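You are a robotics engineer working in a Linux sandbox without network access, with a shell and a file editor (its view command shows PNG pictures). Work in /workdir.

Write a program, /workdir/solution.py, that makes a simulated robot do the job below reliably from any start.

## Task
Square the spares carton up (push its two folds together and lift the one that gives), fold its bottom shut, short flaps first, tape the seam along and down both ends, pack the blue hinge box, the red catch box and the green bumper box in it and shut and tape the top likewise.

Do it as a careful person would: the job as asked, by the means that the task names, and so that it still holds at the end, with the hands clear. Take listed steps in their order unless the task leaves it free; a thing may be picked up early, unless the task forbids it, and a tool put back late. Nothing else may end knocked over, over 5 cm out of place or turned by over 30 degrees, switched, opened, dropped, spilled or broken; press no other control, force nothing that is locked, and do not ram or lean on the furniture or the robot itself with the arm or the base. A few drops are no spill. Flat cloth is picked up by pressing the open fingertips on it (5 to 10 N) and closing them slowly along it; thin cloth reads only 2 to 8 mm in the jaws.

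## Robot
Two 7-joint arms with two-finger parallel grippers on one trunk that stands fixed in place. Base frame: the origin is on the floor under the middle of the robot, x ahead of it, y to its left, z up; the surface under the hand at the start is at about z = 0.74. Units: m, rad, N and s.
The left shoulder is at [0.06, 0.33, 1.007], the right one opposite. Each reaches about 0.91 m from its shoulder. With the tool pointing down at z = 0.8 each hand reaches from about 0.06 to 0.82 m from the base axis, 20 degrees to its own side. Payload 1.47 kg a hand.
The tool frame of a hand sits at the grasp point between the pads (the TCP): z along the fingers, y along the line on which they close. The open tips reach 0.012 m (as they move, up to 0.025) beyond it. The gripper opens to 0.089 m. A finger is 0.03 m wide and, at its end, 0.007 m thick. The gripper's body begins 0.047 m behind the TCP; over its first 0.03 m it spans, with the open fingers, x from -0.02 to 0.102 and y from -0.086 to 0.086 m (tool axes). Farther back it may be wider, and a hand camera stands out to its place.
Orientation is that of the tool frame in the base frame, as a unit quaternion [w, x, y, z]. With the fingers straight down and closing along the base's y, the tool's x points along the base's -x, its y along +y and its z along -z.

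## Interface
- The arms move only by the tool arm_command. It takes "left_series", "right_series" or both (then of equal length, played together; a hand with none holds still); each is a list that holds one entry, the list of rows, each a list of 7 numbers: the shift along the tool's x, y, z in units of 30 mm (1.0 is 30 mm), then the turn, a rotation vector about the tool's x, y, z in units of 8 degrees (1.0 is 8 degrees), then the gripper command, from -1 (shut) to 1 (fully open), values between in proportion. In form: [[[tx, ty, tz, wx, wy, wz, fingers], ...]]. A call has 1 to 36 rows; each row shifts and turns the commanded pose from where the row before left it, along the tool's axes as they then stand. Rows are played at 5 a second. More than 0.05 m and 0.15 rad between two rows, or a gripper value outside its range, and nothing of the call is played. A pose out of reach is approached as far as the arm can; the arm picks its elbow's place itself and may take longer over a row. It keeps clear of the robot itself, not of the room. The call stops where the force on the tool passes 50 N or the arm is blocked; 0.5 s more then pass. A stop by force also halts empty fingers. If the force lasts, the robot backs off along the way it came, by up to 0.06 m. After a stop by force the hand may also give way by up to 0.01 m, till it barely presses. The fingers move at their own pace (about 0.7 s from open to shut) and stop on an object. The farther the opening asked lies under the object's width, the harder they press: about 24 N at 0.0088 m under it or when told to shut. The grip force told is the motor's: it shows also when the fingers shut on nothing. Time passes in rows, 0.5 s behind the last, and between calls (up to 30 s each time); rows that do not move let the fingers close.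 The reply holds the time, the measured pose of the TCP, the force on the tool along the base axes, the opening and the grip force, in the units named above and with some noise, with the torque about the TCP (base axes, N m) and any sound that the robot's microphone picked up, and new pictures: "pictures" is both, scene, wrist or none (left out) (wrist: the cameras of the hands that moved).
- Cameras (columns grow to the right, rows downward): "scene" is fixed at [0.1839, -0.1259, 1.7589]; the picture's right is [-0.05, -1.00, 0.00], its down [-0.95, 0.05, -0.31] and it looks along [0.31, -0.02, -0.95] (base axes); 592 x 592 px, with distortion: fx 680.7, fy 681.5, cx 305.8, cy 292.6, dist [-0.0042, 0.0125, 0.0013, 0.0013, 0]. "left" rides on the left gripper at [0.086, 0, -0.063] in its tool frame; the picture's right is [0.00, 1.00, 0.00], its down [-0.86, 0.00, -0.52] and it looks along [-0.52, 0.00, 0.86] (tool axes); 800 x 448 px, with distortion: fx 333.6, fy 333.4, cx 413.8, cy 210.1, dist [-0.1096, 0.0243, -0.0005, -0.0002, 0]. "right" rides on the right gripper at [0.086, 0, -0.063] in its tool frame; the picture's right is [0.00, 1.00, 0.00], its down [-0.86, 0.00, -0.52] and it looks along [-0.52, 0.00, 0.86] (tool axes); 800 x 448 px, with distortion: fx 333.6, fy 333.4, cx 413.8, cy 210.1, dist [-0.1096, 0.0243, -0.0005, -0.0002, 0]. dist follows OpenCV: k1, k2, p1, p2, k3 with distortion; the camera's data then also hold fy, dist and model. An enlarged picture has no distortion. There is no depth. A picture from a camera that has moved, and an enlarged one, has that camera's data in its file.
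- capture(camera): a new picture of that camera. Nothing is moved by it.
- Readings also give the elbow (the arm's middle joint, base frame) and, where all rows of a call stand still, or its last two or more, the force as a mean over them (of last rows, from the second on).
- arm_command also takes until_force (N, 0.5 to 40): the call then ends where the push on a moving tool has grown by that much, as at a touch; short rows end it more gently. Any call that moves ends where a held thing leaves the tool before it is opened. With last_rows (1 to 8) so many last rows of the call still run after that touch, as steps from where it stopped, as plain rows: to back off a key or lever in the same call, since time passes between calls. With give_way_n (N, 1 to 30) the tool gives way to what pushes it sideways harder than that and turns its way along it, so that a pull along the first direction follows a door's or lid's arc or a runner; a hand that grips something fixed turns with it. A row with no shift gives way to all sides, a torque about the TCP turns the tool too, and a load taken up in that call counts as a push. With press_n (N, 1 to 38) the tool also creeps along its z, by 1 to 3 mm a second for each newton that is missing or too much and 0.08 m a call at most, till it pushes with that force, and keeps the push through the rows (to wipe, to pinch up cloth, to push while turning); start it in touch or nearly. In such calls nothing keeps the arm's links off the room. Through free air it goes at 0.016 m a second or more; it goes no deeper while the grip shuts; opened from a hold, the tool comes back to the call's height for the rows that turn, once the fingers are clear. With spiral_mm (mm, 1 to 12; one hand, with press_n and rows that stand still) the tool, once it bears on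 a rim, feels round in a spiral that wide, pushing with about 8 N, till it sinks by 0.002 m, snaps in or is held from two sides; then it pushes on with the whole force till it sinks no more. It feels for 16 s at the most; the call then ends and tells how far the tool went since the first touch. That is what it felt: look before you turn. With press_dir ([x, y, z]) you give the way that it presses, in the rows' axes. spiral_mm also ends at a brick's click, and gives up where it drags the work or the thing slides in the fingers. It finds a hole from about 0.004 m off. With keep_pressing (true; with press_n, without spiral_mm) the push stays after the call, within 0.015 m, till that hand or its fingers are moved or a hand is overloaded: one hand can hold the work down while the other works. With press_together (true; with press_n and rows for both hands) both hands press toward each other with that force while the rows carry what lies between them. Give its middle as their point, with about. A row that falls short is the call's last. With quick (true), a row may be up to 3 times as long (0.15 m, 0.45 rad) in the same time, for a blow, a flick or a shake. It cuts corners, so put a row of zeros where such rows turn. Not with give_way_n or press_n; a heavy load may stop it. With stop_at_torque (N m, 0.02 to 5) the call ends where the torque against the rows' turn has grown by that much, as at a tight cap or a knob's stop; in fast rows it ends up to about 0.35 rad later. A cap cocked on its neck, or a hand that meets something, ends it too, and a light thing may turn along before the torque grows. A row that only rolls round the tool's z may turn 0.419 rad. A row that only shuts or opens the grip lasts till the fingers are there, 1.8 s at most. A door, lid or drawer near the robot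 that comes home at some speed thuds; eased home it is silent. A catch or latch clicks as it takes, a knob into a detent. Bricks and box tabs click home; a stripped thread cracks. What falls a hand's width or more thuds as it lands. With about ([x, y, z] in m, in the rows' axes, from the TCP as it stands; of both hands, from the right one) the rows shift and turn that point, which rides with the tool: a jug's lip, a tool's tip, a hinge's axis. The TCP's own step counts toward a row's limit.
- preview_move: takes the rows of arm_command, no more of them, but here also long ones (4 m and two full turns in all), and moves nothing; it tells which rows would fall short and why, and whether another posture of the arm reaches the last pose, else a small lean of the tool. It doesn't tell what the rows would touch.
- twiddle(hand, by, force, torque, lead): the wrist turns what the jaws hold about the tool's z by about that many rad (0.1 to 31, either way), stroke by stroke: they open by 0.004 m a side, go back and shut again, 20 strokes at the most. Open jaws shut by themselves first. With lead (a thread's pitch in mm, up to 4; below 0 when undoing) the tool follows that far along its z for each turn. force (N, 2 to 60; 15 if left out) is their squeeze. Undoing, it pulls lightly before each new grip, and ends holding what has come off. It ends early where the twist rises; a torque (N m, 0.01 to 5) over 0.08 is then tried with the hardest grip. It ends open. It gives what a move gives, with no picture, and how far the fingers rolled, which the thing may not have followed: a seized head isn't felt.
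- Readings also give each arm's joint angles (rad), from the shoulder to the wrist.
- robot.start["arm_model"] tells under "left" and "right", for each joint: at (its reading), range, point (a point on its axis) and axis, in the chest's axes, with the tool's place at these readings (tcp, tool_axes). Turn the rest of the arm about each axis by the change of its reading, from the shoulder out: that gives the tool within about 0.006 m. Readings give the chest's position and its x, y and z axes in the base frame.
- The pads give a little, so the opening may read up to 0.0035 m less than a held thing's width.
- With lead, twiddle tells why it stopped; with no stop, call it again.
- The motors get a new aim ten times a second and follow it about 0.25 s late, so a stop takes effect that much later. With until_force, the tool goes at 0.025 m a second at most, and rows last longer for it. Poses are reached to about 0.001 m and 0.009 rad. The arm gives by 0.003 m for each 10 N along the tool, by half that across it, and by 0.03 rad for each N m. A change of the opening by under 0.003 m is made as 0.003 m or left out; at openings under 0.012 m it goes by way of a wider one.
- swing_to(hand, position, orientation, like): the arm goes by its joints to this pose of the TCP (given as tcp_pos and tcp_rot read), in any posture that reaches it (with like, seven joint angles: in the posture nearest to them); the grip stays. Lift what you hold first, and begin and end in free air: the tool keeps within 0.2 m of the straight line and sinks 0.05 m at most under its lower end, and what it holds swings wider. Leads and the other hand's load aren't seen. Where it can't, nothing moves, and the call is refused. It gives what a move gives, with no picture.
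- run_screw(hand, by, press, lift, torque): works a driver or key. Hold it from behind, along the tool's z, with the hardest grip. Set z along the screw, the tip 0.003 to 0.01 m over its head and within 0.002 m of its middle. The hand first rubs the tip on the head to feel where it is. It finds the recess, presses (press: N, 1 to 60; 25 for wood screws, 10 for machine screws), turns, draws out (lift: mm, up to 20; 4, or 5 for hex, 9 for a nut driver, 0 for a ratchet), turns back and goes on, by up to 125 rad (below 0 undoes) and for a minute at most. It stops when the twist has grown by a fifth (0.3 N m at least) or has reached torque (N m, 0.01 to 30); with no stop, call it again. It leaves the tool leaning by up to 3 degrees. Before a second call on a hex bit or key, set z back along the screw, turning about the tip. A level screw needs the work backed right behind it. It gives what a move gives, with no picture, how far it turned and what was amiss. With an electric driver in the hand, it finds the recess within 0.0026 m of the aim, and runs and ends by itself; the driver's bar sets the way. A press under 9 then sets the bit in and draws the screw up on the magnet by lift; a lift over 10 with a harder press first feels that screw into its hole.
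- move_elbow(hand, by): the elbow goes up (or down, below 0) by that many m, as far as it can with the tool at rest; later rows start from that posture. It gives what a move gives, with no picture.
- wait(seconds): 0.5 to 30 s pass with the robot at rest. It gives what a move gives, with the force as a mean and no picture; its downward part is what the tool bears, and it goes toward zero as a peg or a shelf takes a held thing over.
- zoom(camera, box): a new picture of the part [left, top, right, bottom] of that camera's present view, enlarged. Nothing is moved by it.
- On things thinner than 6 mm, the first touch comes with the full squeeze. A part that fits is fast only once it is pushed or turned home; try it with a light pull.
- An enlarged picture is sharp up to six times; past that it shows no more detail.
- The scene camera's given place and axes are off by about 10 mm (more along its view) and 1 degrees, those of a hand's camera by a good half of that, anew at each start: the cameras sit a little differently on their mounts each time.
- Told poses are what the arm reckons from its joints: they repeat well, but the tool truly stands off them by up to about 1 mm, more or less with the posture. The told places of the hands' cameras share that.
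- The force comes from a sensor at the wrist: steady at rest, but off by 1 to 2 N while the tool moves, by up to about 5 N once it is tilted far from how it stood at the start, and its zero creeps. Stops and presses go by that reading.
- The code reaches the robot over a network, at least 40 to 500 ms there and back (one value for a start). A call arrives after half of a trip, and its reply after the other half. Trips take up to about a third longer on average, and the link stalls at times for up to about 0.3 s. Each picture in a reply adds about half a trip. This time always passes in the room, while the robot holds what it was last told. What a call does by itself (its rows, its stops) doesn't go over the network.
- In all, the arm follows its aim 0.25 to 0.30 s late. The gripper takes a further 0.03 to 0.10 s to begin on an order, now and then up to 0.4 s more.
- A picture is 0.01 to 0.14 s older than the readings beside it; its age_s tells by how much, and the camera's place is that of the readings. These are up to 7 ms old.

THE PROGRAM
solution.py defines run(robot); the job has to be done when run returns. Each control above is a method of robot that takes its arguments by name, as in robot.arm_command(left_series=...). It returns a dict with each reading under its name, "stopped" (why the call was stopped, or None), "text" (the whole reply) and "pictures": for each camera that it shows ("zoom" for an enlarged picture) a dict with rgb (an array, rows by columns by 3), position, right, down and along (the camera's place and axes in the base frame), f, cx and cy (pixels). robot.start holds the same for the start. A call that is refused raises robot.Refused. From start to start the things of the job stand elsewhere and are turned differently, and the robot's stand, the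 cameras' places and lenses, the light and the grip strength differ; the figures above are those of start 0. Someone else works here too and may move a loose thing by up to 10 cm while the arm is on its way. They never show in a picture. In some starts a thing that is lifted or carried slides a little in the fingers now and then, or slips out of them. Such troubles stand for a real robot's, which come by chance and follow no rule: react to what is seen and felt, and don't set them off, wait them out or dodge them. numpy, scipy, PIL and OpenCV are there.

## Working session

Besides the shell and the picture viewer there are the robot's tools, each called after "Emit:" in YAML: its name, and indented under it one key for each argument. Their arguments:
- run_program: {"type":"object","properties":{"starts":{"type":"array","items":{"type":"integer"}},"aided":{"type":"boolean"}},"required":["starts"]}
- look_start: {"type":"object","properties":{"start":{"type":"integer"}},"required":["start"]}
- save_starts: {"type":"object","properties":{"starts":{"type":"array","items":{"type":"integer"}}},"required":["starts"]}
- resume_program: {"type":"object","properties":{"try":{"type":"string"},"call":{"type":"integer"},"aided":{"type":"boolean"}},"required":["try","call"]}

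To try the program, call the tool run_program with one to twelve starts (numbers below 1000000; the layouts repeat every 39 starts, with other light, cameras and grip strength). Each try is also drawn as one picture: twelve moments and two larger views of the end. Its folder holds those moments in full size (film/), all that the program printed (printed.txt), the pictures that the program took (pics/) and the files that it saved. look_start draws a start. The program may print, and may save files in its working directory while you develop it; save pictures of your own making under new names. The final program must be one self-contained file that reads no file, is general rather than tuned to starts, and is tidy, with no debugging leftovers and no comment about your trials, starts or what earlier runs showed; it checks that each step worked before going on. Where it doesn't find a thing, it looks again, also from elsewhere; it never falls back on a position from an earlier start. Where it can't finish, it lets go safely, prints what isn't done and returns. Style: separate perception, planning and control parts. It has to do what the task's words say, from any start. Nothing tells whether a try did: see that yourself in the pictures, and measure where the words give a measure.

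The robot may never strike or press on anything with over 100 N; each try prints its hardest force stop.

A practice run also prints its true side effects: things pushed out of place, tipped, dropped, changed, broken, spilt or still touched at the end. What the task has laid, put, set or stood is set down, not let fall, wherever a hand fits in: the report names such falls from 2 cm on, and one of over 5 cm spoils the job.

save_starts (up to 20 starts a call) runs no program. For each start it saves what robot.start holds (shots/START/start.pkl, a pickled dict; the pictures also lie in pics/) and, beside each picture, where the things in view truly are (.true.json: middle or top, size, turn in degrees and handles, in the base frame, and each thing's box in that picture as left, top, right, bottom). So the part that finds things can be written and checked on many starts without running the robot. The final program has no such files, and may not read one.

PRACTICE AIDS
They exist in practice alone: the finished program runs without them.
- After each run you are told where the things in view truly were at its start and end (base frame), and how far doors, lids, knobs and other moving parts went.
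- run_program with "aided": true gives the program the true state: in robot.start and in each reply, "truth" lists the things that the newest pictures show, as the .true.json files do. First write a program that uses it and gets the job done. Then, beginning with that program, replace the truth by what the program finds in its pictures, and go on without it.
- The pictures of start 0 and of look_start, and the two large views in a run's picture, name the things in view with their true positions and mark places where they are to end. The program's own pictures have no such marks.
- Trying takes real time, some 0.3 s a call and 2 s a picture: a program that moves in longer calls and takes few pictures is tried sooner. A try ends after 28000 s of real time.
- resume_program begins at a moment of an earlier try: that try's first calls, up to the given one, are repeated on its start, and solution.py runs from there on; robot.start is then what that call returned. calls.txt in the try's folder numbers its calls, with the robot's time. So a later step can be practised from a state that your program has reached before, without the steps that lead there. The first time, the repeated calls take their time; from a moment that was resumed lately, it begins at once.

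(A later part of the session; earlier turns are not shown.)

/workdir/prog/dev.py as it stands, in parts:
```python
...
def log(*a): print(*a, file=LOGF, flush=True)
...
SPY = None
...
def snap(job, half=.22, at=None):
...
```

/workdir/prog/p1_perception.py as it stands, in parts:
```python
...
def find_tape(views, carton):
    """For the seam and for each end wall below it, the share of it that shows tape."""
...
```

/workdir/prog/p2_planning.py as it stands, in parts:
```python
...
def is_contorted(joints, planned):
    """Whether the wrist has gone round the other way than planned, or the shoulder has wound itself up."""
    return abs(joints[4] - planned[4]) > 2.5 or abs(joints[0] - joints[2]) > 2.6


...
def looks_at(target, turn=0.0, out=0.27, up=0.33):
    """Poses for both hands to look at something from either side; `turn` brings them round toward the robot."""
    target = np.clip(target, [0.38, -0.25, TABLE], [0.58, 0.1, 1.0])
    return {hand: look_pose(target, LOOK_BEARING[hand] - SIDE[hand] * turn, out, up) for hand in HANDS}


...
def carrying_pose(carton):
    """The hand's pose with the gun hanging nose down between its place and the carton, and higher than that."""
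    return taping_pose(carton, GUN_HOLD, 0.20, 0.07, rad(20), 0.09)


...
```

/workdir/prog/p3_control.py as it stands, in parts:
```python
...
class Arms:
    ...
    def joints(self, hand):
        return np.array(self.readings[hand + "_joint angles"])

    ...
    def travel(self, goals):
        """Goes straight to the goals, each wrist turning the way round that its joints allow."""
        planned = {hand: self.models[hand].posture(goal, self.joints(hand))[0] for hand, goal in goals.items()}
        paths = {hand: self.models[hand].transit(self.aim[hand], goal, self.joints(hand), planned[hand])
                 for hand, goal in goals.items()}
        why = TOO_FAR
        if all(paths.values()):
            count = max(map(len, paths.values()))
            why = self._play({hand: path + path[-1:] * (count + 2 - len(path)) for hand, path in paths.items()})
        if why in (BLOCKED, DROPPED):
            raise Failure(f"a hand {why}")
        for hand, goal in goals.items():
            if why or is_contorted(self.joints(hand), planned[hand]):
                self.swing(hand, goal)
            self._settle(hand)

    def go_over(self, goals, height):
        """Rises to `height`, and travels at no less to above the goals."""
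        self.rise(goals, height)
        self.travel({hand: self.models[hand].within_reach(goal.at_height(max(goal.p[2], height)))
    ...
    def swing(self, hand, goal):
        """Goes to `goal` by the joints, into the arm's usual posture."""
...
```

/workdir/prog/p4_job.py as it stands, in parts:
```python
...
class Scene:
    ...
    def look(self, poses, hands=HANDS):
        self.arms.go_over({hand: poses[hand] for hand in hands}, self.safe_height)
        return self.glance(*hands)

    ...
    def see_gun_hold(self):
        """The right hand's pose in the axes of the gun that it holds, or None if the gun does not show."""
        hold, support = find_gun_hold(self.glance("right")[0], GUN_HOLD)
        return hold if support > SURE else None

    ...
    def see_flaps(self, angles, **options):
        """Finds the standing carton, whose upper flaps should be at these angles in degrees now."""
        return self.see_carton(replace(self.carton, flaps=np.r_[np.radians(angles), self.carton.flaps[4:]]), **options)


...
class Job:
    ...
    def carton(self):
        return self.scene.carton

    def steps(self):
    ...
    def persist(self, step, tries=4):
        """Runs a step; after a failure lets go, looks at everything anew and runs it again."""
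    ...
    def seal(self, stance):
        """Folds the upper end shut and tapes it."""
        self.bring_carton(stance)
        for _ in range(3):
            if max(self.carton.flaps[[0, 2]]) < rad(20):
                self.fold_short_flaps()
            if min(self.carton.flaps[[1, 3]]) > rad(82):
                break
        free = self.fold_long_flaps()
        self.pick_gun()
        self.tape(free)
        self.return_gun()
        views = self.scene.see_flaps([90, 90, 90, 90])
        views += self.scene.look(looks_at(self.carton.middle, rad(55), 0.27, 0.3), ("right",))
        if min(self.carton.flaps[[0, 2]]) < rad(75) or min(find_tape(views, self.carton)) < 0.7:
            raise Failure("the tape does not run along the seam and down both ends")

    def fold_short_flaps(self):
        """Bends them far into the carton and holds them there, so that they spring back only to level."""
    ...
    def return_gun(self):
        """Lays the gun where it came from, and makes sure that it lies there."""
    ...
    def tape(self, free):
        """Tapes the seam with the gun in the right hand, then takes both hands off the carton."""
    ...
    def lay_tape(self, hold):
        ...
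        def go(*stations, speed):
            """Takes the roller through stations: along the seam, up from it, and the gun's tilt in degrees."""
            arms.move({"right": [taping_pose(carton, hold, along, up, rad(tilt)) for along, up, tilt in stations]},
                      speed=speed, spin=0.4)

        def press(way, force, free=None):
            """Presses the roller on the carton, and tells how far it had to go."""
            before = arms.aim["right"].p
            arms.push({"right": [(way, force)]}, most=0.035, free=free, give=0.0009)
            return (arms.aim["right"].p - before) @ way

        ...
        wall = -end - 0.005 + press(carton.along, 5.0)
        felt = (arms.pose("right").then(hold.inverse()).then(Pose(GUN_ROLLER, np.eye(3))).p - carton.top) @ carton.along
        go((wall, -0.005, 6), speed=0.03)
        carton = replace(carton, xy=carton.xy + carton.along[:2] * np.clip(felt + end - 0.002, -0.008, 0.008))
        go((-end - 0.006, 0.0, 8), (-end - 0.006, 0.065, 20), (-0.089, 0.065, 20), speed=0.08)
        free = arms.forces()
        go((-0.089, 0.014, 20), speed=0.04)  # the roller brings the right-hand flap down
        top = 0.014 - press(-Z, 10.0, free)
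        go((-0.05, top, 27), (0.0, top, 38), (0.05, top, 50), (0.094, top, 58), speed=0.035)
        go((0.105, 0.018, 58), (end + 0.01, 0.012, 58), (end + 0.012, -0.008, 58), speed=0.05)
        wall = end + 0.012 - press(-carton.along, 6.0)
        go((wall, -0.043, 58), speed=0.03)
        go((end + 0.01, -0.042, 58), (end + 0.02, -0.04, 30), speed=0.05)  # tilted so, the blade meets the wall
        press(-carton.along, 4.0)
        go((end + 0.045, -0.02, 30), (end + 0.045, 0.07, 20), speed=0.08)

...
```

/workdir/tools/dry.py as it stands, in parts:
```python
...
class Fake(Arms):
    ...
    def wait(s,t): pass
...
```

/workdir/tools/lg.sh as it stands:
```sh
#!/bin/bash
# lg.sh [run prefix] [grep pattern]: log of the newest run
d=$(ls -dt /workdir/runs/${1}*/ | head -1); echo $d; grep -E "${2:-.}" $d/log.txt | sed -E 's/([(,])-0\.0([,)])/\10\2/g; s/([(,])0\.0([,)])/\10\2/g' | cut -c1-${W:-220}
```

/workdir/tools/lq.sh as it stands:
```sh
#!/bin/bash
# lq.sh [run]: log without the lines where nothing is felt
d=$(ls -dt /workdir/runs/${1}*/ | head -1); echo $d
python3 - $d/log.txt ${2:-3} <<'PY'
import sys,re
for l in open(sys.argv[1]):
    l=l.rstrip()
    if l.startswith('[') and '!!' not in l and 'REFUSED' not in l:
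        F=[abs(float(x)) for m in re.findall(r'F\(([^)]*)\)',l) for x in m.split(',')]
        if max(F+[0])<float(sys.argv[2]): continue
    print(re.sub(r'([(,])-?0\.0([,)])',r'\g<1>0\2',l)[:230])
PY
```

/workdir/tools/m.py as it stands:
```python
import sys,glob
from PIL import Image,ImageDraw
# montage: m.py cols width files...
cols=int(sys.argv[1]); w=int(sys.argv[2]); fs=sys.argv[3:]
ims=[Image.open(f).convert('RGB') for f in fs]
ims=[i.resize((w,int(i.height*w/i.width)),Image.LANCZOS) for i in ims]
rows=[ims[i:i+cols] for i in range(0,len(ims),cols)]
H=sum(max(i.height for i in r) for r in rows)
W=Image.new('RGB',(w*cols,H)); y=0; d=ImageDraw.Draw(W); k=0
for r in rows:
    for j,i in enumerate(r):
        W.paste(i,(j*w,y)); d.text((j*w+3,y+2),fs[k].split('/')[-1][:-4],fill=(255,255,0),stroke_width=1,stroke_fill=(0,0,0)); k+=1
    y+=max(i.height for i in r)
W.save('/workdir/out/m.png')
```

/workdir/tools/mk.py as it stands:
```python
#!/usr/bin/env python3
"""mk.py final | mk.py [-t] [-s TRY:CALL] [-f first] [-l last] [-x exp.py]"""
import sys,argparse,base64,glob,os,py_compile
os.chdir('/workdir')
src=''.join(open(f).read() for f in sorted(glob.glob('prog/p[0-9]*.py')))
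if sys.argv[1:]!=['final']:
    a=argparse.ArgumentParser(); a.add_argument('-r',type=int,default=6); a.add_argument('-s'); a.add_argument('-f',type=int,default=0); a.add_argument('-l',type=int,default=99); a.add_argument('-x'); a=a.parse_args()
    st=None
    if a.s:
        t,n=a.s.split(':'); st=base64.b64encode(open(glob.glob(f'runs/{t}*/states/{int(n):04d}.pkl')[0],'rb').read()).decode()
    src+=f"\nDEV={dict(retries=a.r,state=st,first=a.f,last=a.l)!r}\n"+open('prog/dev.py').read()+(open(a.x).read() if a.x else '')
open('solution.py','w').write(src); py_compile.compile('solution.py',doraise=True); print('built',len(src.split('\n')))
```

```bash
cd /workdir; python3 - <<'EOF'
s=open('prog/p3_control.py').read()
s=s.replace('''            if why or is_contorted(self.joints(hand), planned[hand]):
                self.swing(hand, goal)
''','''            if why:
                self.swing(hand, goal)
            elif hand not in self.loads and is_contorted(self.joints(hand), planned[hand]):
                with suppress(Failure):
                    self.swing(hand, goal)
''')
open('prog/p3_control.py','w').write(s)
s=open('prog/p4_job.py').read()
s=s.replace('''            if max(self.carton.flaps[[0, 2]]) < rad(20):
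                self.fold_short_flaps()
            if min(self.carton.flaps[[1, 3]]) > rad(82):
                break
''','''            if min(self.carton.flaps[[1, 3]]) < rad(82) and max(self.carton.flaps[[0, 2]]) < rad(20):
                self.fold_short_flaps()
''')
s=s.replace('''        go((-0.05, top, 27), (0.0, top, 38), (0.05, top, 50), (0.094, top, 58), speed=0.035)
''','''        go((-0.05, top, 27), (0.0, top, 38), speed=0.035)
        top -= press(-Z, 7.5, free)  # the gun gives more as it tilts
        go((0.05, top, 50), speed=0.035)
        top -= press(-Z, 6.0, free)
        go((0.094, top - 0.001, 58), speed=0.035)
''')
open('prog/p4_job.py','w').write(s)
EOF
python3 tools/mk.py -r 0 -s 056:198 -f 2
```

```text
built 2059
```

Emit:
resume_program:
  try: "056_start29"
  call: 198
  aided: true

```text
start 29: the program ran to its end; ended at 522 s after 29 calls; force stops 0; side effects: spares carton front bottom is still touched; picture: runs/057_start29/film.png
truly, at the start (base frame, m): blue hinge box middle [0.907, 0.241, 0.758], turned 82.0 degrees; spares carton inside top [0.631, 0.2, 0.813], turned -175.0 degrees; red catch box middle [0.841, 0.023, 0.759], turned -176.0 degrees; green bumper box middle [0.864, -0.097, 0.754], turned -96.0 degrees; spares carton back top flap middle [0.502, 0.058, 0.751], turned to 0.0 degrees (shut 90.0, open 0.0); spares carton right top flap middle [0.472, 0.059, 0.744], turned to -0.0 degrees (shut 90.0, open 0.0); spares carton back bottom flap middle [0.488, 0.23, 0.751], turned to 0.0 degrees (shut 90.0, open 0.0); spares carton right bottom flap middle [0.458, 0.223, 0.744], turned to -0.0 degrees (shut 90.0, open 0.0); spares carton back wall middle [0.495, 0.144, 0.751], turned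 to 178.0 degrees (shut 90.0, open 0.0); spares carton right wall middle [0.465, 0.141, 0.744], turned to 2.0 degrees (shut 90.0, open 0.0); spares carton front top flap middle [0.642, 0.07, 0.742], turned to 0.0 degrees (shut 90.0, open 0.0); spares carton left top flap middle [0.671, 0.076, 0.748], turned to 0.0 degrees (shut 90.0, open 0.0); spares carton front bottom flap middle [0.627, 0.242, 0.742], turned to 0.0 degrees (shut 90.0, open 0.0); spares carton left bottom flap middle [0.657, 0.24, 0.748], turned to 0.0 degrees (shut 90.0, open 0.0); spares carton left wall middle [0.664, 0.158, 0.748], turned to 2.0 degrees (shut 90.0, open 0.0)
truly, at the end (base frame, m): spares carton middle [0.395, -0.138, 0.861], turned -127.0 degrees; blue hinge box middle [0.615, 0.31, 0.758], turned 10.0 degrees; spares carton inside top [0.452, -0.182, 0.906], turned -127.0 degrees; red catch box middle [0.497, 0.31, 0.759], turned -170.0 degrees; green bumper box middle [0.69, 0.211, 0.754], turned -80.0 degrees; spares carton front bottom flap middle [0.422, -0.159, 0.923], turned to 71.7 degrees (shut 90.0, open 0.0); spares carton right bottom flap middle [0.412, -0.236, 0.907], turned to 92.2 degrees (shut 90.0, open 0.0); spares carton left bottom flap middle [0.491, -0.129, 0.909], turned to 88.7 degrees (shut 90.0, open 0.0); spares carton back bottom flap middle [0.485, -0.209, 0.934], turned to 52.9 degrees (shut 90.0, open 0.0); spares carton right wall middle [0.39, -0.264, 0.861], turned to 89.1 degrees (shut 90.0, open 0.0); spares carton left wall middle [0.513, -0.101, 0.861], turned to 89.1 degrees (shut 90.0, open 0.0); spares carton back wall middle [0.508, -0.226, 0.861], turned to 90.9 degrees (shut 90.0, open 0.0); spares carton front top flap middle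 [0.394, -0.138, 0.775], turned to -1.0 degrees (shut 90.0, open 0.0); spares carton left top flap middle [0.513, -0.101, 0.779], turned to 0.0 degrees (shut 90.0, open 0.0); red tape gun middle [0.479, -0.389, 0.769], turned 10.0 degrees; spares carton back top flap middle [0.507, -0.225, 0.775], turned to 3.0 degrees (shut 90.0, open 0.0)
truly, parts that move: spares carton back top flap turns from 90 (shut) to 0 (open) degrees: 0 at the start, 0 to 3 on the way, 3 at the end; spares carton right top flap turns from 90 (shut) to 0 (open) degrees: -0 at the start, -0.1 to -0 on the way, -0.1 at the end; spares carton back bottom flap turns from 90 (shut) to 0 (open) degrees: 0 at the start, 0 to 90.4 on the way, 52.9 at the end; spares carton right bottom flap turns from 90 (shut) to 0 (open) degrees: -0 at the start, -0 to 152.2 on the way, 92.2 at the end; spares carton back wall turns from 90 (shut) to 0 (open) degrees: 178 at the start, 45 to 178 on the way, 90.9 at the end; spares carton right wall turns from 90 (shut) to 0 (open) degrees: 2 at the start, 2 to 135 on the way, 89.1 at the end; spares carton front top flap turns from 90 (shut) to 0 (open) degrees: 0 at the start, -1 to 1.3 on the way, -1 at the end; spares carton left top flap turns from 90 (shut) to 0 (open) degrees: 0 at the start, 0 to 0 on the way, 0 at the end
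retry @226 a hand lost what it held | seal>tape>travel
```

```bash
cd /workdir; tools/lg.sh 057 | cut -c1-230; tail -3 runs/057*/joints.txt; grep -n "" runs/057*/calls.txt | sed -n '224,228p' | cut -c1-200; ls runs/057*/pics runs/057*/film | tail -18
```

```text
/workdir/runs/057_start29/
==== step 2 shutting and taping the bottom @198
-- seal bottom up @198
-- bring_carton bottom up @198
-- fold_long_flaps @198
[199] 471s x17 |l F(0.6,-0.3,-0.1) |r F(-0.8,0.8,0.2)
[200] 472s x3 |l F(0.4,-0.2,-0.1) |r F(0.1,0.6,-0.2)
[201] 476s x13 |l F(0.2,-0.4,-0.1) |r F(-0.4,0.3,0)
[202] 480s x21 |l F(0.6,-5.7,4.4) e(1,-0,3) |r F(0.5,5.7,3.3) e(0,3,2)
[203] 483s x8 |l F(0.5,-2.4,6.2) e(2,2,6) |r F(0.6,2.9,4.6) e(0,1,2)
[204] 484s x2 |l F(0.3,-1.9,6.2) |r F(0.8,1.2,8.5) e(-0,1,4)
[205] 485s x2 |l F(0.5,-1.6,6.0) |r F(1.8,0.7,12.3) e(-0,1,6)
[206] 488s x16 |l F(-1.3,-3.8,7.1) e(0,1,5) |r F(2.3,2.9,12.0)
[207] 489s x2 |l F(-1.6,-3.2,10.2) e(0,2,8) r(0.9,-0.1,-0.1) |r F(2.3,2.9,12.0)
[208] 490s x2 |l F(-1.2,-2.7,12.2) e(0,3,10) r(1.1,-0.2,-0.2) |r F(2.3,2.8,11.9)
[209] 491s x2 |l F(-1.4,-2.0,13.2) e(0,3,11) r(1.2,-0.3,-0.1) |r F(2.3,2.3,11.9)
[210] 492s x2 |l F(-1.3,-2.2,14.2) e(0,3,11) r(1.3,-0.2,0) |r F(2.2,2.4,11.9)
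[211] 494s x7 |l F(-1.1,-1.6,13.8) |r F(-0.3,0.5,0.4)
[212] 495s x2 |l F(-0.6,-0.3,17.0) e(1,4,14) r(1.6,-0.3,0)
[213] 496s x2 |l F(-1.2,-1.9,19.7) e(1,5,16) r(1.6,-0.3,0)
[214] 497s x2 |l F(-1.6,-0.6,19.5) e(1,5,16) r(1.7,-0.4,-0.1)
[215] 498s x2 |l F(-1.9,-1.2,19.7) |r F(-0.3,0.7,-0.1)
[216] 503s x20 |l F(-1.3,-0.9,19.6) |r F(-0.3,0.8,0.1)
  >> find_carton[1] bottom up (0.4487,-0.1817) h-126.8 a89.3 (86,87,54,83,1,1,3,-0) s=0.78 ERR (1.3,-0.9) h0.1 a0.1 true(87,92,53,90) 1.1s
-- pick_gun @217
[218] 508s x17 |l F(-1.3,-0.7,19.8) |r F(0.1,0.7,0.3)
[219] 510s x6 |l F(-1.4,-0.7,19.7) |r F(-0.1,0.5,0.5)
  >> find_gun[1] gun (0.6476,-0.4029,0.7690) h-1.3 s=0.73 ERR (-1.4,-2.9,0) r(0,0,1.7) 0.1s
[221] 512s x5 |l F(-1.6,-0.9,19.3) |r F(-0.1,1.0,0.6)
[222] 515s x12 |l F(-1.3,-0.4,19.3) |r F(0.1,0.4,0.3) e(1,2,-0)
[223] 517s x3 |l F(-1.5,-0.8,19.7) |r F(-0.8,1.0,2.1) e(1,1,-0) g22.0
  >> find_gun_hold[1] pose (-0.0582,-0.0170,0.0039) z(0.737,0.000,-0.676) s=0.89 ERR (0.8,1.3,1.1) r(0,-0.6,0) 0.1s
[225] 519s x8 |l F(-1.3,-0.3,19.2) |r F(0.1,0.5,-4.0) e(1,1,-1) g22.0
-- tape @225
[226] 522s x20 |l F(-0.1,-2.0,5.8) |r F(0.1,0.7,0.4) e(-87,109,-206) r(60.0,32.5,-1.7) !! stopped in row 7 (right hand): the held thing left the tool
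!!!! RETRY Failure('a hand lost what it held') seal>tape>travel
   snap frbf=72 ribf=92 lebf=89 babf=53 riw=89 lew=89 baw=91 frtf=-1 letf=0 batf=3
FAILED too many retries
end @227 cpu 3
223 (0.75,0.13,0.17,2.22,-1.15,0.21,2.91)(0.12,0.26,1.29) (2.05,-0.94,-2.12,2.45,0.44,-0.80,-1.08)(0.21,-0.53,1.16)
225 (0.75,0.12,0.17,2.22,-1.15,0.21,2.91)(0.12,0.26,1.29) (1.87,-0.55,-1.88,2.51,0.66,-0.53,-1.02)(0.16,-0.47,1.25)
226 (0.75,0.12,0.17,2.22,-1.15,0.21,2.91)(0.12,0.27,1.29) (0.73,-0.43,-1.10,2.44,0.59,0.60,-0.68)(0.02,-0.43,1.28)
224:224 516.8 s capture
225:225 519.3 s arm_command
226:226 521.8 s arm_command
227:227 521.9 s zoom
06_350s.png
07_389s.png
08_410s.png
09_459s.png
10_484s.png
11_522s.png

runs/057_start29/pics:
238_right.json
238_right.png
258_right.json
258_right.png
262_right.json
262_right.png
266_right.json
266_right.png
269_zoom.json
269_zoom.png
```

View /workdir/runs/057_start29/film.png

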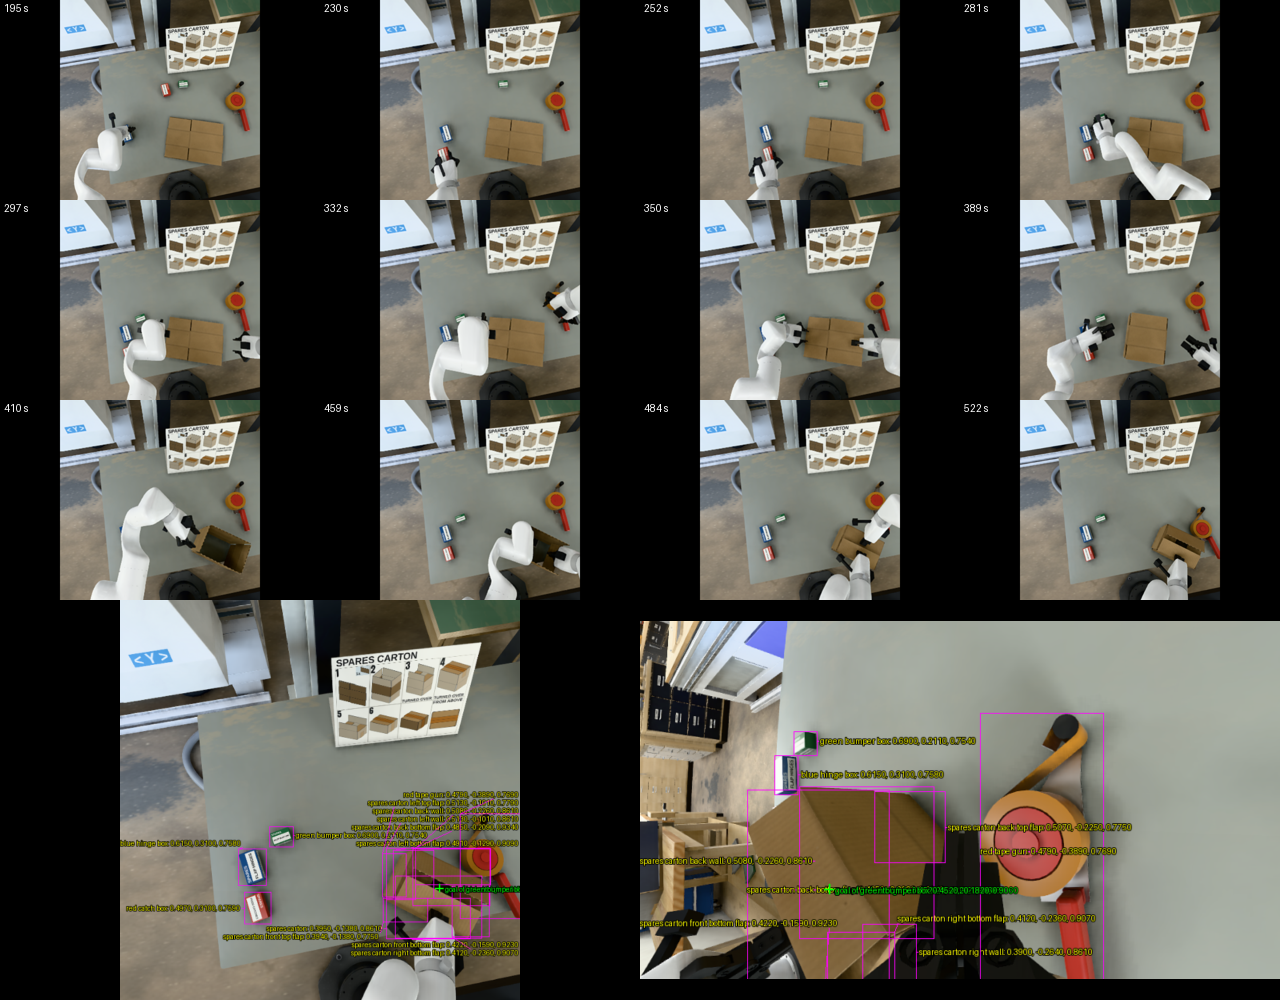

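```bash
cd /workdir; cat > exp/r1.py <<'EOF'
def experiment(job):
    a=job.arms; low=a.aim['right']
    a.wait(4); job.scene.see_gun_hold()
    for i in range(6):
        a.travel({'right': carrying_pose(job.carton)}); job.scene.see_gun_hold()
        a.travel({'right': low}); job.scene.see_gun_hold()
EOF
python3 tools/mk.py -r 0 -s 057:225 -x exp/r1.py
```

```text
built 2065
```

Emit:
resume_program:
  try: "057_start29"
  call: 225
  aided: true

```text
start 29: the program ran to its end; ended at 619 s after 29 calls; force stops 0; side effects: spares carton front bottom is still touched; spares tape gun is still touched; picture: runs/058_start29/film.png
truly, at the start (base frame, m): blue hinge box middle [0.907, 0.241, 0.758], turned 82.0 degrees; spares carton inside top [0.631, 0.2, 0.813], turned -175.0 degrees; red catch box middle [0.841, 0.023, 0.759], turned -176.0 degrees; green bumper box middle [0.864, -0.097, 0.754], turned -96.0 degrees; spares carton back top flap middle [0.502, 0.058, 0.751], turned to 0.0 degrees (shut 90.0, open 0.0); spares carton right top flap middle [0.472, 0.059, 0.744], turned to -0.0 degrees (shut 90.0, open 0.0); spares carton back bottom flap middle [0.488, 0.23, 0.751], turned to 0.0 degrees (shut 90.0, open 0.0); spares carton right bottom flap middle [0.458, 0.223, 0.744], turned to -0.0 degrees (shut 90.0, open 0.0); spares carton back wall middle [0.495, 0.144, 0.751], turned to 178.0 degrees (shut 90.0, open 0.0); spares carton right wall middle [0.465, 0.141, 0.744], turned to 2.0 degrees (shut 90.0, open 0.0); spares carton front top flap middle [0.642, 0.07, 0.742], turned to 0.0 degrees (shut 90.0, open 0.0); spares carton left top flap middle [0.671, 0.076, 0.748], turned to 0.0 degrees (shut 90.0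, open 0.0); spares carton front bottom flap middle [0.627, 0.242, 0.742], turned to 0.0 degrees (shut 90.0, open 0.0); spares carton left bottom flap middle [0.657, 0.24, 0.748], turned to 0.0 degrees (shut 90.0, open 0.0); spares carton left wall middle [0.664, 0.158, 0.748], turned to 2.0 degrees (shut 90.0, open 0.0)
truly, at the end (base frame, m): spares carton middle [0.393, -0.138, 0.861], turned -127.0 degrees; blue hinge box middle [0.615, 0.31, 0.758], turned 10.0 degrees; spares carton inside top [0.45, -0.181, 0.906], turned -127.0 degrees; red catch box middle [0.497, 0.31, 0.759], turned -170.0 degrees; green bumper box middle [0.69, 0.211, 0.754], turned -80.0 degrees; spares carton front bottom flap middle [0.421, -0.159, 0.914], turned to 87.2 degrees (shut 90.0, open 0.0); red tape gun middle [0.651, -0.402, 0.863], turned -1.0 degrees; spares carton right bottom flap middle [0.41, -0.235, 0.907], turned to 92.1 degrees (shut 90.0, open 0.0); spares carton left bottom flap middle [0.489, -0.129, 0.908], turned to 89.5 degrees (shut 90.0, open 0.0); spares carton back bottom flap middle [0.484, -0.209, 0.934], turned to 52.8 degrees (shut 90.0, open 0.0); spares carton right wall middle [0.389, -0.263, 0.861], turned to 89.2 degrees (shut 90.0, open 0.0); spares carton left wall middle [0.511, -0.1, 0.861], turned to 89.2 degrees (shut 90.0, open 0.0); spares carton back wall middle [0.507, -0.226, 0.861], turned to 90.8 degrees (shut 90.0, open 0.0); spares carton front top flap middle [0.393, -0.138, 0.775], turned to 0.2 degrees (shut 90.0, open 0.0); spares carton right top flap middle [0.389, -0.263, 0.779], turned to -0.1 degrees (shut 90.0, open 0.0); spares carton left top flap middle [0.511, -0.101, 0.779], turned to 0.0 degrees (shut 90.0, open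 0.0)
truly, parts that move: spares carton back top flap turns from 90 (shut) to 0 (open) degrees: 0 at the start, 0 to 2.3 on the way, 2 at the end; spares carton right top flap turns from 90 (shut) to 0 (open) degrees: -0 at the start, -0.1 to -0 on the way, -0.1 at the end; spares carton back bottom flap turns from 90 (shut) to 0 (open) degrees: 0 at the start, 0 to 90.4 on the way, 52.8 at the end; spares carton right bottom flap turns from 90 (shut) to 0 (open) degrees: -0 at the start, -0 to 92.3 on the way, 92.1 at the end; spares carton back wall turns from 90 (shut) to 0 (open) degrees: 178 at the start, 90.5 to 178 on the way, 90.8 at the end; spares carton right wall turns from 90 (shut) to 0 (open) degrees: 2 at the start, 2 to 89.5 on the way, 89.2 at the end; spares carton front top flap turns from 90 (shut) to 0 (open) degrees: 0 at the start, 0 to 1.3 on the way, 0.2 at the end; spares carton left top flap turns from 90 (shut) to 0 (open) degrees: 0 at the start, 0 to 0 on the way, 0 at the end
finished @254
```

```bash
cd /workdir; tools/lg.sh 058 | cut -c1-200; cut -d' ' -f1,3 runs/058*/joints.txt | head -8
```

```text
/workdir/runs/058_start29/
[226] 524s wait |l F(-1.3,-0.7,19.7) |r F(0.1,0.2,-4.0) g22.0
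  >> find_gun_hold[1] pose (-0.0587,-0.0170,0.0036) z(0.761,0.000,-0.649) s=0.89 ERR (0,0.9,1.6) r(0,-0.5,0) 0.2s
[228] 529s x20 |l F(-1.3,-1.5,19.9) |r F(-0.4,0.7,-4.0) g22.0
  >> find_gun_hold[1] pose (-0.0595,-0.0170,0.0037) z(0.778,0.000,-0.628) s=0.89 ERR (0.3,0,1.1) r(0,-0.8,0) 0.1s
[230] 537s x33 |l F(-1.4,-1.0,19.6) |r F(-0.2,0.3,-3.8) e(1,-3,-2) g22.0
  >> find_gun_hold[1] pose (-0.0597,-0.0170,0.0035) z(0.775,-0.000,-0.632) s=0.90 ERR (-0.1,0.9,0.9) r(0,-0.2,0) 0.1s
[232] 542s x24 |l F(-0.6,-0.3,19.4) |r F(0,0.4,-3.7) e(2,0,-1) g22.0
  >> find_gun_hold[1] pose (-0.0597,-0.0170,0.0030) z(0.782,-0.000,-0.623) s=0.89 ERR (-0.4,0.4,0.7) r(0,-0.9,0) 0.1s
[234] 550s x33 |l F(-0.6,-0.2,19.0) |r F(0,0.7,-3.6) e(2,-2,-1) g22.0
  >> find_gun_hold[1] pose (-0.0597,-0.0170,0.0037) z(0.778,0.000,-0.628) s=0.90 ERR (-0.3,0.8,1.4) r(0,-0.8,0) 0.1s
[236] 558s x36 |l F(-0.6,-0.3,19.3) |r F(-0.6,0.2,-3.1) e(-1,-1,0) g22.0
[237] 561s x10 |l F(-0.7,-1.2,19.5) |r F(0,0.9,-3.8) e(-1,-1,-0) g22.0
  >> find_gun_hold[1] pose (-0.0602,-0.0170,0.0031) z(0.783,-0.000,-0.622) s=0.89 ERR (0.4,1.0,0.7) r(0,-1.2,0) 0.1s
[239] 570s x36 |l F(-0.7,-1.2,19.6) |r F(0.1,0.3,-4.1) e(-1,-0,-1) g22.0
[240] 572s x3 |l F(-0.5,-1.2,19.6) |r F(-0.1,0.6,-4.0) g22.0
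  >> find_gun_hold[1] pose (-0.0602,-0.0170,0.0028) z(0.782,-0.000,-0.624) s=0.90 ERR (0.4,1.3,1.0) r(0,-0.5,0) 0.1s
[242] 581s x36 |l F(-0.7,-0.6,19.4) |r F(0,0.8,-3.9) e(0,2,1) g22.0
[243] 582s x3 |l F(-0.6,-0.8,19.5) |r F(0,0.7,-3.8) e(-0,2,0) g22.0
  >> find_gun_hold[1] pose (-0.0611,-0.0170,0.0030) z(0.786,-0.000,-0.619) s=0.87 ERR (-0.2,0.2,0.7) r(0,-1.1,0) 0.1s
[245] 590s x28 |l F(-0.7,-0.7,19.4) |r F(-0.4,0.5,-3.8) e(0,2,1) g22.0
  >> find_gun_hold[1] pose (-0.0609,-0.0170,0.0031) z(0.784,0.000,-0.621) s=0.90 ERR (-0.5,1.2,1.1) r(0,-0.7,0) 0.1s
[247] 598s x33 |l F(-0.7,-0.8,19.4) |r F(-0.3,0.7,-4.2) g22.0
  >> find_gun_hold[1] pose (-0.0639,-0.0170,0.0029) z(0.789,-0.000,-0.614) s=0.87 ERR (-0.5,0.6,1.1) r(0,-1.3,0) 0.1s
[249] 605s x28 |l F(-0.3,-0.7,19.8) |r F(0.1,0.7,-3.7) e(-0,-3,-1) g22.0
  >> find_gun_hold[1] pose (-0.0633,-0.0170,0.0026) z(0.782,0.000,-0.624) s=0.90 ERR (-0.1,0.5,0.8) r(0,-0.7,0) 0.1s
[251] 612s x33 |l F(-0.5,-1.1,19.7) |r F(0.1,0.4,-4.0) e(-0,-2,-0) g22.0
  >> find_gun_hold[1] pose (-0.0640,-0.0170,0.0024) z(0.788,-0.000,-0.616) s=0.87 ERR (-0.4,0.5,0.8) r(0,-1.2,0) 0.1s
[253] 619s x28 |l F(-0.2,-0.6,19.2) |r F(-0.3,0.6,-3.6) e(2,-1,-2) g22.0
  >> find_gun_hold[1] pose (-0.0636,-0.0170,0.0025) z(0.784,0.000,-0.621) s=0.90 ERR (0.2,1.3,1.1) r(0,-0.2,0) 0.1s
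FINISHED
end @254 cpu 4
226 (1.87,-0.55,-1.88,2.51,0.66,-0.53,-1.02)(0.16,-0.47,1.25)
228 (1.52,-0.35,-1.81,1.37,0.26,2.27,0.42)(0.11,-0.45,1.28)
230 (0.46,0.39,-0.90,2.46,-0.91,-0.63,0.77)(0.20,-0.30,1.27)
232 (1.69,-0.24,-2.11,1.36,0.34,2.31,0.28)(0.12,-0.42,1.29)
234 (2.40,-0.24,-2.54,2.16,2.81,0.02,-3.00)(0.16,-0.38,1.28)
236 (1.88,-0.04,-2.61,1.76,0.73,2.03,-0.70)(0.10,-0.38,1.30)
237 (1.97,-0.17,-2.46,1.35,0.39,2.34,0.22)(0.13,-0.40,1.29)
239 (2.11,-0.23,-2.33,2.23,-2.90,0.11,2.67)(0.14,-0.40,1.28)
```

```bash
cd /workdir
cat > exp/r2.py <<'EOF'
def experiment(job):
    a=job.arms; free={'left':np.zeros(3),'right':np.zeros(3)}
    a.wait(3)
    job.tape(free); snap(job); job.return_gun()
    views = job.scene.see_flaps([90, 90, 90, 90])
    views += job.scene.look(looks_at(job.carton.middle, rad(55), 0.27, 0.3), ("right",))
    find_tape(views, job.carton)
    for i, (name, step) in list(enumerate(job.steps()))[3:]:
        log(f'==== step {i} {name} @{SPY.n}'); job.persist(step)
EOF
python3 tools/mk.py -r 0 -s 057:225 -x exp/r2.py
```

```text
built 2068
```

Emit:
resume_program:
  try: "057_start29"
  call: 225
  aided: true

```text
start 29: the program ran to its end; ended at 763 s after 117 calls; force stops 0; side effects: spares hinge box is still touched; picture: runs/059_start29/film.png
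truly, at the start (base frame, m): blue hinge box middle [0.907, 0.241, 0.758], turned 82.0 degrees; spares carton inside top [0.631, 0.2, 0.813], turned -175.0 degrees; red catch box middle [0.841, 0.023, 0.759], turned -176.0 degrees; green bumper box middle [0.864, -0.097, 0.754], turned -96.0 degrees; spares carton back top flap middle [0.502, 0.058, 0.751], turned to 0.0 degrees (shut 90.0, open 0.0); spares carton right top flap middle [0.472, 0.059, 0.744], turned to -0.0 degrees (shut 90.0, open 0.0); spares carton back bottom flap middle [0.488, 0.23, 0.751], turned to 0.0 degrees (shut 90.0, open 0.0); spares carton right bottom flap middle [0.458, 0.223, 0.744], turned to -0.0 degrees (shut 90.0, open 0.0); spares carton back wall middle [0.495, 0.144, 0.751], turned to 178.0 degrees (shut 90.0, open 0.0); spares carton right wall middle [0.465, 0.141, 0.744], turned to 2.0 degrees (shut 90.0, open 0.0); spares carton front top flap middle [0.642, 0.07, 0.742], turned to 0.0 degrees (shut 90.0, open 0.0); spares carton left top flap middle [0.671, 0.076, 0.748], turned to 0.0 degrees (shut 90.0, open 0.0); spares carton front bottom flap middle [0.627, 0.242, 0.742], turned to 0.0 degrees (shut 90.0, open 0.0); spares carton left bottom flap middle [0.657, 0.24, 0.748], turned to 0.0 degrees (shut 90.0, open 0.0); spares carton left wall middle [0.664, 0.158, 0.748], turned to 2.0 degrees (shut 90.0, open 0.0)
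truly, at the end (base frame, m): spares carton middle [0.508, -0.227, 0.792], turned -130.0 degrees; blue hinge box middle [0.501, -0.121, 0.963], turned -39.0 degrees; spares carton inside top [0.453, -0.182, 0.748], turned -130.0 degrees; red catch box middle [0.497, 0.31, 0.759], turned -170.0 degrees; green bumper box middle [0.69, 0.211, 0.754], turned -80.0 degrees; spares carton left top flap middle [0.516, -0.105, 0.875], turned to -0.3 degrees (shut 90.0, open 0.0); spares carton front top flap middle [0.53, -0.245, 0.866], turned to -50.4 degrees (shut 90.0, open 0.0); spares carton back top flap middle [0.372, -0.123, 0.866], turned to -51.1 degrees (shut 90.0, open 0.0); spares carton left wall middle [0.516, -0.105, 0.792], turned to 87.4 degrees (shut 90.0, open 0.0); spares carton right top flap middle [0.386, -0.263, 0.875], turned to -0.1 degrees (shut 90.0, open 0.0); spares carton back wall middle [0.394, -0.141, 0.793], turned to 92.6 degrees (shut 90.0, open 0.0); spares carton left bottom flap middle [0.494, -0.134, 0.746], turned to 89.9 degrees (shut 90.0, open 0.0); spares carton front bottom flap middle [0.481, -0.205, 0.742], turned to 90.2 degrees (shut 90.0, open 0.0); spares carton back bottom flap middle [0.421, -0.163, 0.742], turned to 89.9 degrees (shut 90.0, open 0.0); spares carton right wall middle [0.386, -0.262, 0.792], turned to 87.4 degrees (shut 90.0, open 0.0); spares carton right bottom flap middle [0.408, -0.234, 0.746], turned to 89.9 degrees (shut 90.0, open 0.0)
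truly, parts that move: spares carton back top flap turns from 90 (shut) to 0 (open) degrees: 0 at the start, -89.2 to 1.2 on the way, -51.1 at the end; spares carton right top flap turns from 90 (shut) to 0 (open) degrees: -0 at the start, -0.1 to -0 on the way, -0.1 at the end; spares carton back bottom flap turns from 90 (shut) to 0 (open) degrees: 0 at the start, 0 to 90.3 on the way, 89.9 at the end; spares carton right bottom flap turns from 90 (shut) to 0 (open) degrees: -0 at the start, -0 to 92.2 on the way, 89.9 at the end; spares carton back wall turns from 90 (shut) to 0 (open) degrees: 178 at the start, 90.9 to 178 on the way, 92.6 at the end; spares carton right wall turns from 90 (shut) to 0 (open) degrees: 2 at the start, 2 to 89.1 on the way, 87.4 at the end; spares carton front top flap turns from 90 (shut) to 0 (open) degrees: 0 at the start, -88 to 1.6 on the way, -50.4 at the end; spares carton left top flap turns from 90 (shut) to 0 (open) degrees: 0 at the start, -0.3 to 0 on the way, -0.3 at the end
retry @341 the blue box did not go down to the carton's floor | pack>pack_box
```

```bash
cd /workdir; tools/lq.sh 059 3 | sed 's/|l F([^)]*,\(19\|20\)\.[0-9])//' | cut -c1-170; cd runs/059*; python3 ../../tools/m.py 2 500 $(ls pics/*.png | tail -2)
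```

```text
/workdir/runs/059_start29/
[226] 523s wait 
-- tape @226
[227] 528s x20  |r F(-0.7,1.0,-4.7) g22.0
  >> find_gun_hold[1] pose (-0.0594,-0.0170,0.0034) z(0.777,0.000,-0.630) s=0.89 ERR (0.3,-0.3,1.0) r(0,-0.5,0) 0.2s
[229] 529s x2  e(1,6,15) r(1.7,-0.2,0) |r F(-0.5,0.3,-4.1) g22.0
-- lay_tape pose (-0.0594,-0.0170,0.0034) z(0.777,0.000,-0.630) @229
[230] 532s x13  |r F(-0.1,0.5,-4.1) g22.0
[231] 535s x10  |r F(0.1,0.6,-4.1) e(0,-2,1) g22.0
[232] 536s x2  |r F(-0.4,0.5,-3.8) e(0,-2,-0) g22.0
[233] 537s x2  |r F(-2.3,0.9,-4.1) e(-0,-2,0) g22.0
[234] 538s x2  |r F(-2.8,0.5,-4.0) r(0,1.0,0) g22.0
[235] 539s x2  |r F(-3.3,0.9,-4.4) e(-1,-1,0) r(0,1.1,0.1) g22.0
[236] 540s x2  |r F(-3.7,0.9,-4.0) e(-2,-1,1) r(-0.1,1.3,0) g22.0
[237] 541s x2  |r F(-3.9,1.0,-4.5) e(-2,-1,1) r(-0.1,1.4,-0.1) g22.0
[238] 543s x9  |r F(-3.9,0.8,-4.6) e(-2,-1,0) r(0.2,1.3,0.1) g22.0 !! heard: rip, rip
[239] 546s x10  |r F(-0.3,0.3,-4.0) e(1,-2,-0) g22.0
[240] 548s x8  |r F(-0.4,0.8,-0.9) g22.0
[241] 549s x3  |r F(0.5,0.8,5.9) e(0,-1,3) g22.0 !! heard: rip
[242] 555s x24 |l F(-0.1,-0.2,18.9) |r F(-1.0,0.3,2.8) e(1,-1,1) r(-0.2,1.0,0.1) g22.0 !! heard: rip, rip, rip
[243] 558s x14  |r F(0.1,0.7,2.2) r(-0.1,0.9,-0.2) g22.0 !! heard: rip, rip
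[244] 561s x11  |r F(0,0.2,1.6) r(0,1.1,0.2) g22.0 !! heard: rip, rip
[245] 563s x9  |r F(0.1,0.6,-3.7) g22.0
[246] 564s x2  |r F(-0.2,0.2,-4.1) g22.0
[247] 565s x2  |r F(0.9,0.5,-3.7) g22.0
[248] 566s x2  |r F(4.5,0.2,-3.4) e(2,-0,0) r(0,-0.9,-0.1) g22.0 !! heard: rip
[249] 567s x2  |r F(6.0,0.2,-3.0) e(2,-1,0) r(0,-1.3,-0.3) g22.0
[250] 569s x7  |r F(5.4,-0.1,-3.4) e(2,-0,0) r(-0.1,-1.1,-0.1) g22.4 !! heard: rip
[251] 572s x13  |r F(-0.4,0.5,-3.6) e(0,-2,1) g22.0
[252] 573s x2  |r F(0.1,0.6,-3.9) g22.0
[253] 574s x2 |l F(0,0.4,18.5) |r F(-0.3,0.4,-4.0) e(1,-1,0) g22.0
[254] 575s x2  |r F(0,0.6,-3.9) e(0,-1,1) g22.0
[255] 576s x2  |r F(0.2,0.2,-4.2) e(-0,-1,1) g22.0
[256] 577s x2  |r F(2.7,0.3,-2.9) e(1,-1,0) g22.0 !! heard: snap
[257] 580s x11  |r F(0.1,0.9,-4.1) g22.0
[258] 582s x5  |r F(0,0.7,-4.2) g22.0
[259] 584s x6 |l F(0.1,-0.5,-0.4) |r F(-0.3,0.7,-4.0) g22.0
   snap frbf=90 lebf=90 ribf=92 babf=90 lew=87 riw=87 baw=93 frtf=2 letf=0
-- return_gun @260
[261] 585s x4 |r F(-0.5,0.4,-4.1) g22.0
  >> find_gun_hold[1] pose (-0.0605,-0.0170,0.0032) z(0.783,-0.000,-0.623) s=0.89 ERR (-0.4,0.2,0.8) r(0,-0.6,0) 0.2s
[263] 593s x33 |r F(-0.2,0.7,-3.7) g22.0
[264] 595s x7 |r F(-0.4,0.5,-3.8) g22.0
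[265] 598s x11 |r F(-0.4,1.2,-2.3) e(0,1,10) g22.0 !! stopped in row 9 (right hand): touch
  >> find_gun[1] gun (0.6483,-0.4057,0.7690) h0.4 s=0.73 ERR (-0.7,-2.7,0) r(0,0.0,1.4) 0.1s
  >> find_carton[2] bottom up (0.4456,-0.1817) h-127.0 a87.3 (88,93,91,93,2,1,2,-0) s=0.70 ERR (0.3,-0.9) h0.2 a-0.2 true(90,92,90,90) 1.7s
  >> find_tape[3] [1. 1. 1.] 0.1s
==== step 3 turning the carton over @279
-- bring_carton upright @279
-- carry lying (0.5000,-0.0600) h-102.0 a90.0 (2,1,2,-0,88,93,91,93) [ 0.34906585 -1.22173048] @279
[283] 633s x2 |l F(-3.9,-1.9,0) e(-3,-2,-1) |r F(4.8,2.1,0.3) e(2,1,0)
[284] 634s x2 |l F(-9.3,-2.6,0.4) e(-7,-2,-1) |r F(9.3,3.4,0.1) e(5,2,0) r(-0.1,-0.5,-0.7)
[285] 635s x2 |l F(-10.9,-3.0,0.6) e(-9,-2,-1) g61.2 |r F(11.0,3.3,0.3) e(5,3,0) r(-0.1,-0.5,-0.7)
[286] 642s x31 |l F(-6.4,-4.3,-2.4) e(-7,-4,-2) r(-0.7,0.6,0.4) g60.7 |r F(6.9,4.7,2.1) e(5,3,1) r(-0.3,0.4,-0.8)
[287] 643s x6 |l F(-0.8,-1.6,0.3) e(-7,-4,8) r(-0.6,0.7,0.4) |r F(1.6,1.5,1.1) e(6,3,11) r(-0.3,0.4,-1.0) !! stopped in row 4 (left hand): touch
  >> find_carton[2] lying (0.4988,-0.0548) h-101.7 a87.4 (2,0,1,-1,88,93,90,93) s=0.84 ERR (-0.2,-0.9) h-0.2 a-0.1 true(1,-0,1,0) 0.2s
-- carry upright (0.5000,-0.0600) h-102.0 a90.0 (2,0,1,-1,88,93,90,93) [ 0.78539816 -0.78539816] @292
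[296] 663s x3 |l F(-4.7,1.0,0.4) e(-3,2,-0) |r F(4.5,-0.6,0.5) e(3,0,-1)
[297] 664s x2 |l F(-8.8,0.5,-0.2) e(-7,3,-0) r(0.4,0.6,0.8) |r F(10.0,-1.2,1.5) e(5,0,-1)
[298] 665s x2 |l F(-9.9,1.1,0.3) e(-8,3,-0) r(0.4,0.6,0.9) |r F(10.0,-1.1,1.2) e(5,0,-1)
[299] 672s x35 |l F(-7.9,0.4,0.1) e(-7,3,-0) |r F(8.5,-0.3,-0.5) e(5,-1,-2)
[300] 674s x6 |l F(-0.9,-0.5,0.2) e(-8,3,9) |r F(2.1,-0.3,1.5) e(5,-1,7) !! stopped in row 5 (right hand): touch
  >> find_carton[2] upright (0.4998,-0.0582) h-104.3 a92.3 (2,-0,1,-2,88,93,90,93) s=0.81 ERR (0,-1.0) h0.0 a-0.4 true(1,-0,1,0) 1.7s
-- carry upright (0.4400,-0.1800) h-127.0 a90.0 (2,-0,1,-2,88,93,90,93) [0.26179939 0.26179939] @305
[309] 694s x3 |l F(-4.2,0.9,-0.4) e(-3,1,-0) |r F(4.8,-0.9,0.1) e(3,-0,1)
[310] 695s x2 |l F(-8.4,1.3,0.3) e(-7,3,-0) r(0.1,0.2,1.0) |r F(9.1,-2.0,0.8) e(5,0,-0) g60.7
[311] 696s x2 |l F(-9.8,1.3,0.4) e(-9,3,-0) r(0.1,0.2,1.0) |r F(10.8,-1.8,0.4) e(6,-0,0)
[312] 699s x15 |l F(-9.8,5.9,-1.1) e(-8,6,-0) r(0.3,0.5,1.1) g60.7 |r F(10.2,-6.3,0.6) e(4,-2,-0) r(-0.4,0,0.8) g60.7
[313] 701s x6 |l F(-1.1,0.4,-0.7) e(-9,6,8) r(0.3,0.5,1.0) |r F(2.3,-0.4,1.6) e(4,-3,8) r(-0.4,0.1,1.0) !! stopped in row 5 (left hand): touch
  >> find_carton[2] upright (0.4420,-0.1796) h-128.5 a92.6 (-0,-1,1,-1,88,93,90,93) s=0.83 ERR (1.1,-0.4) h-0.3 a0.2 true(1,-0,1,0) 1.4s
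==== step 4 packing the boxes @318
-- pack @318
-- bring_carton upright @318
-- splay_long_flaps @318
[321] 723s x22 |l F(0,1.9,3.0) e(-0,2,3) |r F(-0.8,-2.4,4.7) e(0,-1,3)
[322] 728s wait |r F(-1.1,-1.8,4.1)
  >> find_carton[2] upright (0.4511,-0.1853) h-128.9 a92.8 (-52,-0,-51,-0,88,93,90,94) s=0.86 ERR (0.5,-0.7) h-0.2 a0.2 true(-51,-0,-50,0) 1.5s
-- bring_carton upright @327
-- park_boxes @327
-- pack_box blue @328
-- pick_box blue Grasp(hand='left', turn=0.0, lean=0.15707963267948966, depth=0.013) @328
  >> find_box_again[1] blue (0.6150,0.3117) h9.5 s=0.82 ERR (0,1.7) h-0.5 0.0s
  >> find_box_again[1] blue (0.6150,0.3108) h11.5 s=0.64 ERR (0,0.8) h1.5 0.0s
[340] 762s x36 |l F(0.7,-0.4,-1.4) e(-22,-0,131) g51.9 !! stopped in row 11 (left hand): touch
!!!! RETRY Failure("the blue box did not go down to the carton's floor") pack>pack_box
   snap letf=-0 frtf=-50 batf=-51 lew=87 ritf=-0 baw=93 lebf=90 frbf=90 babf=90 riw=87 ribf=90 blu(-0.081,-0.002,0.223)y90t22
FAILED too many retries
end @342 cpu 15
```

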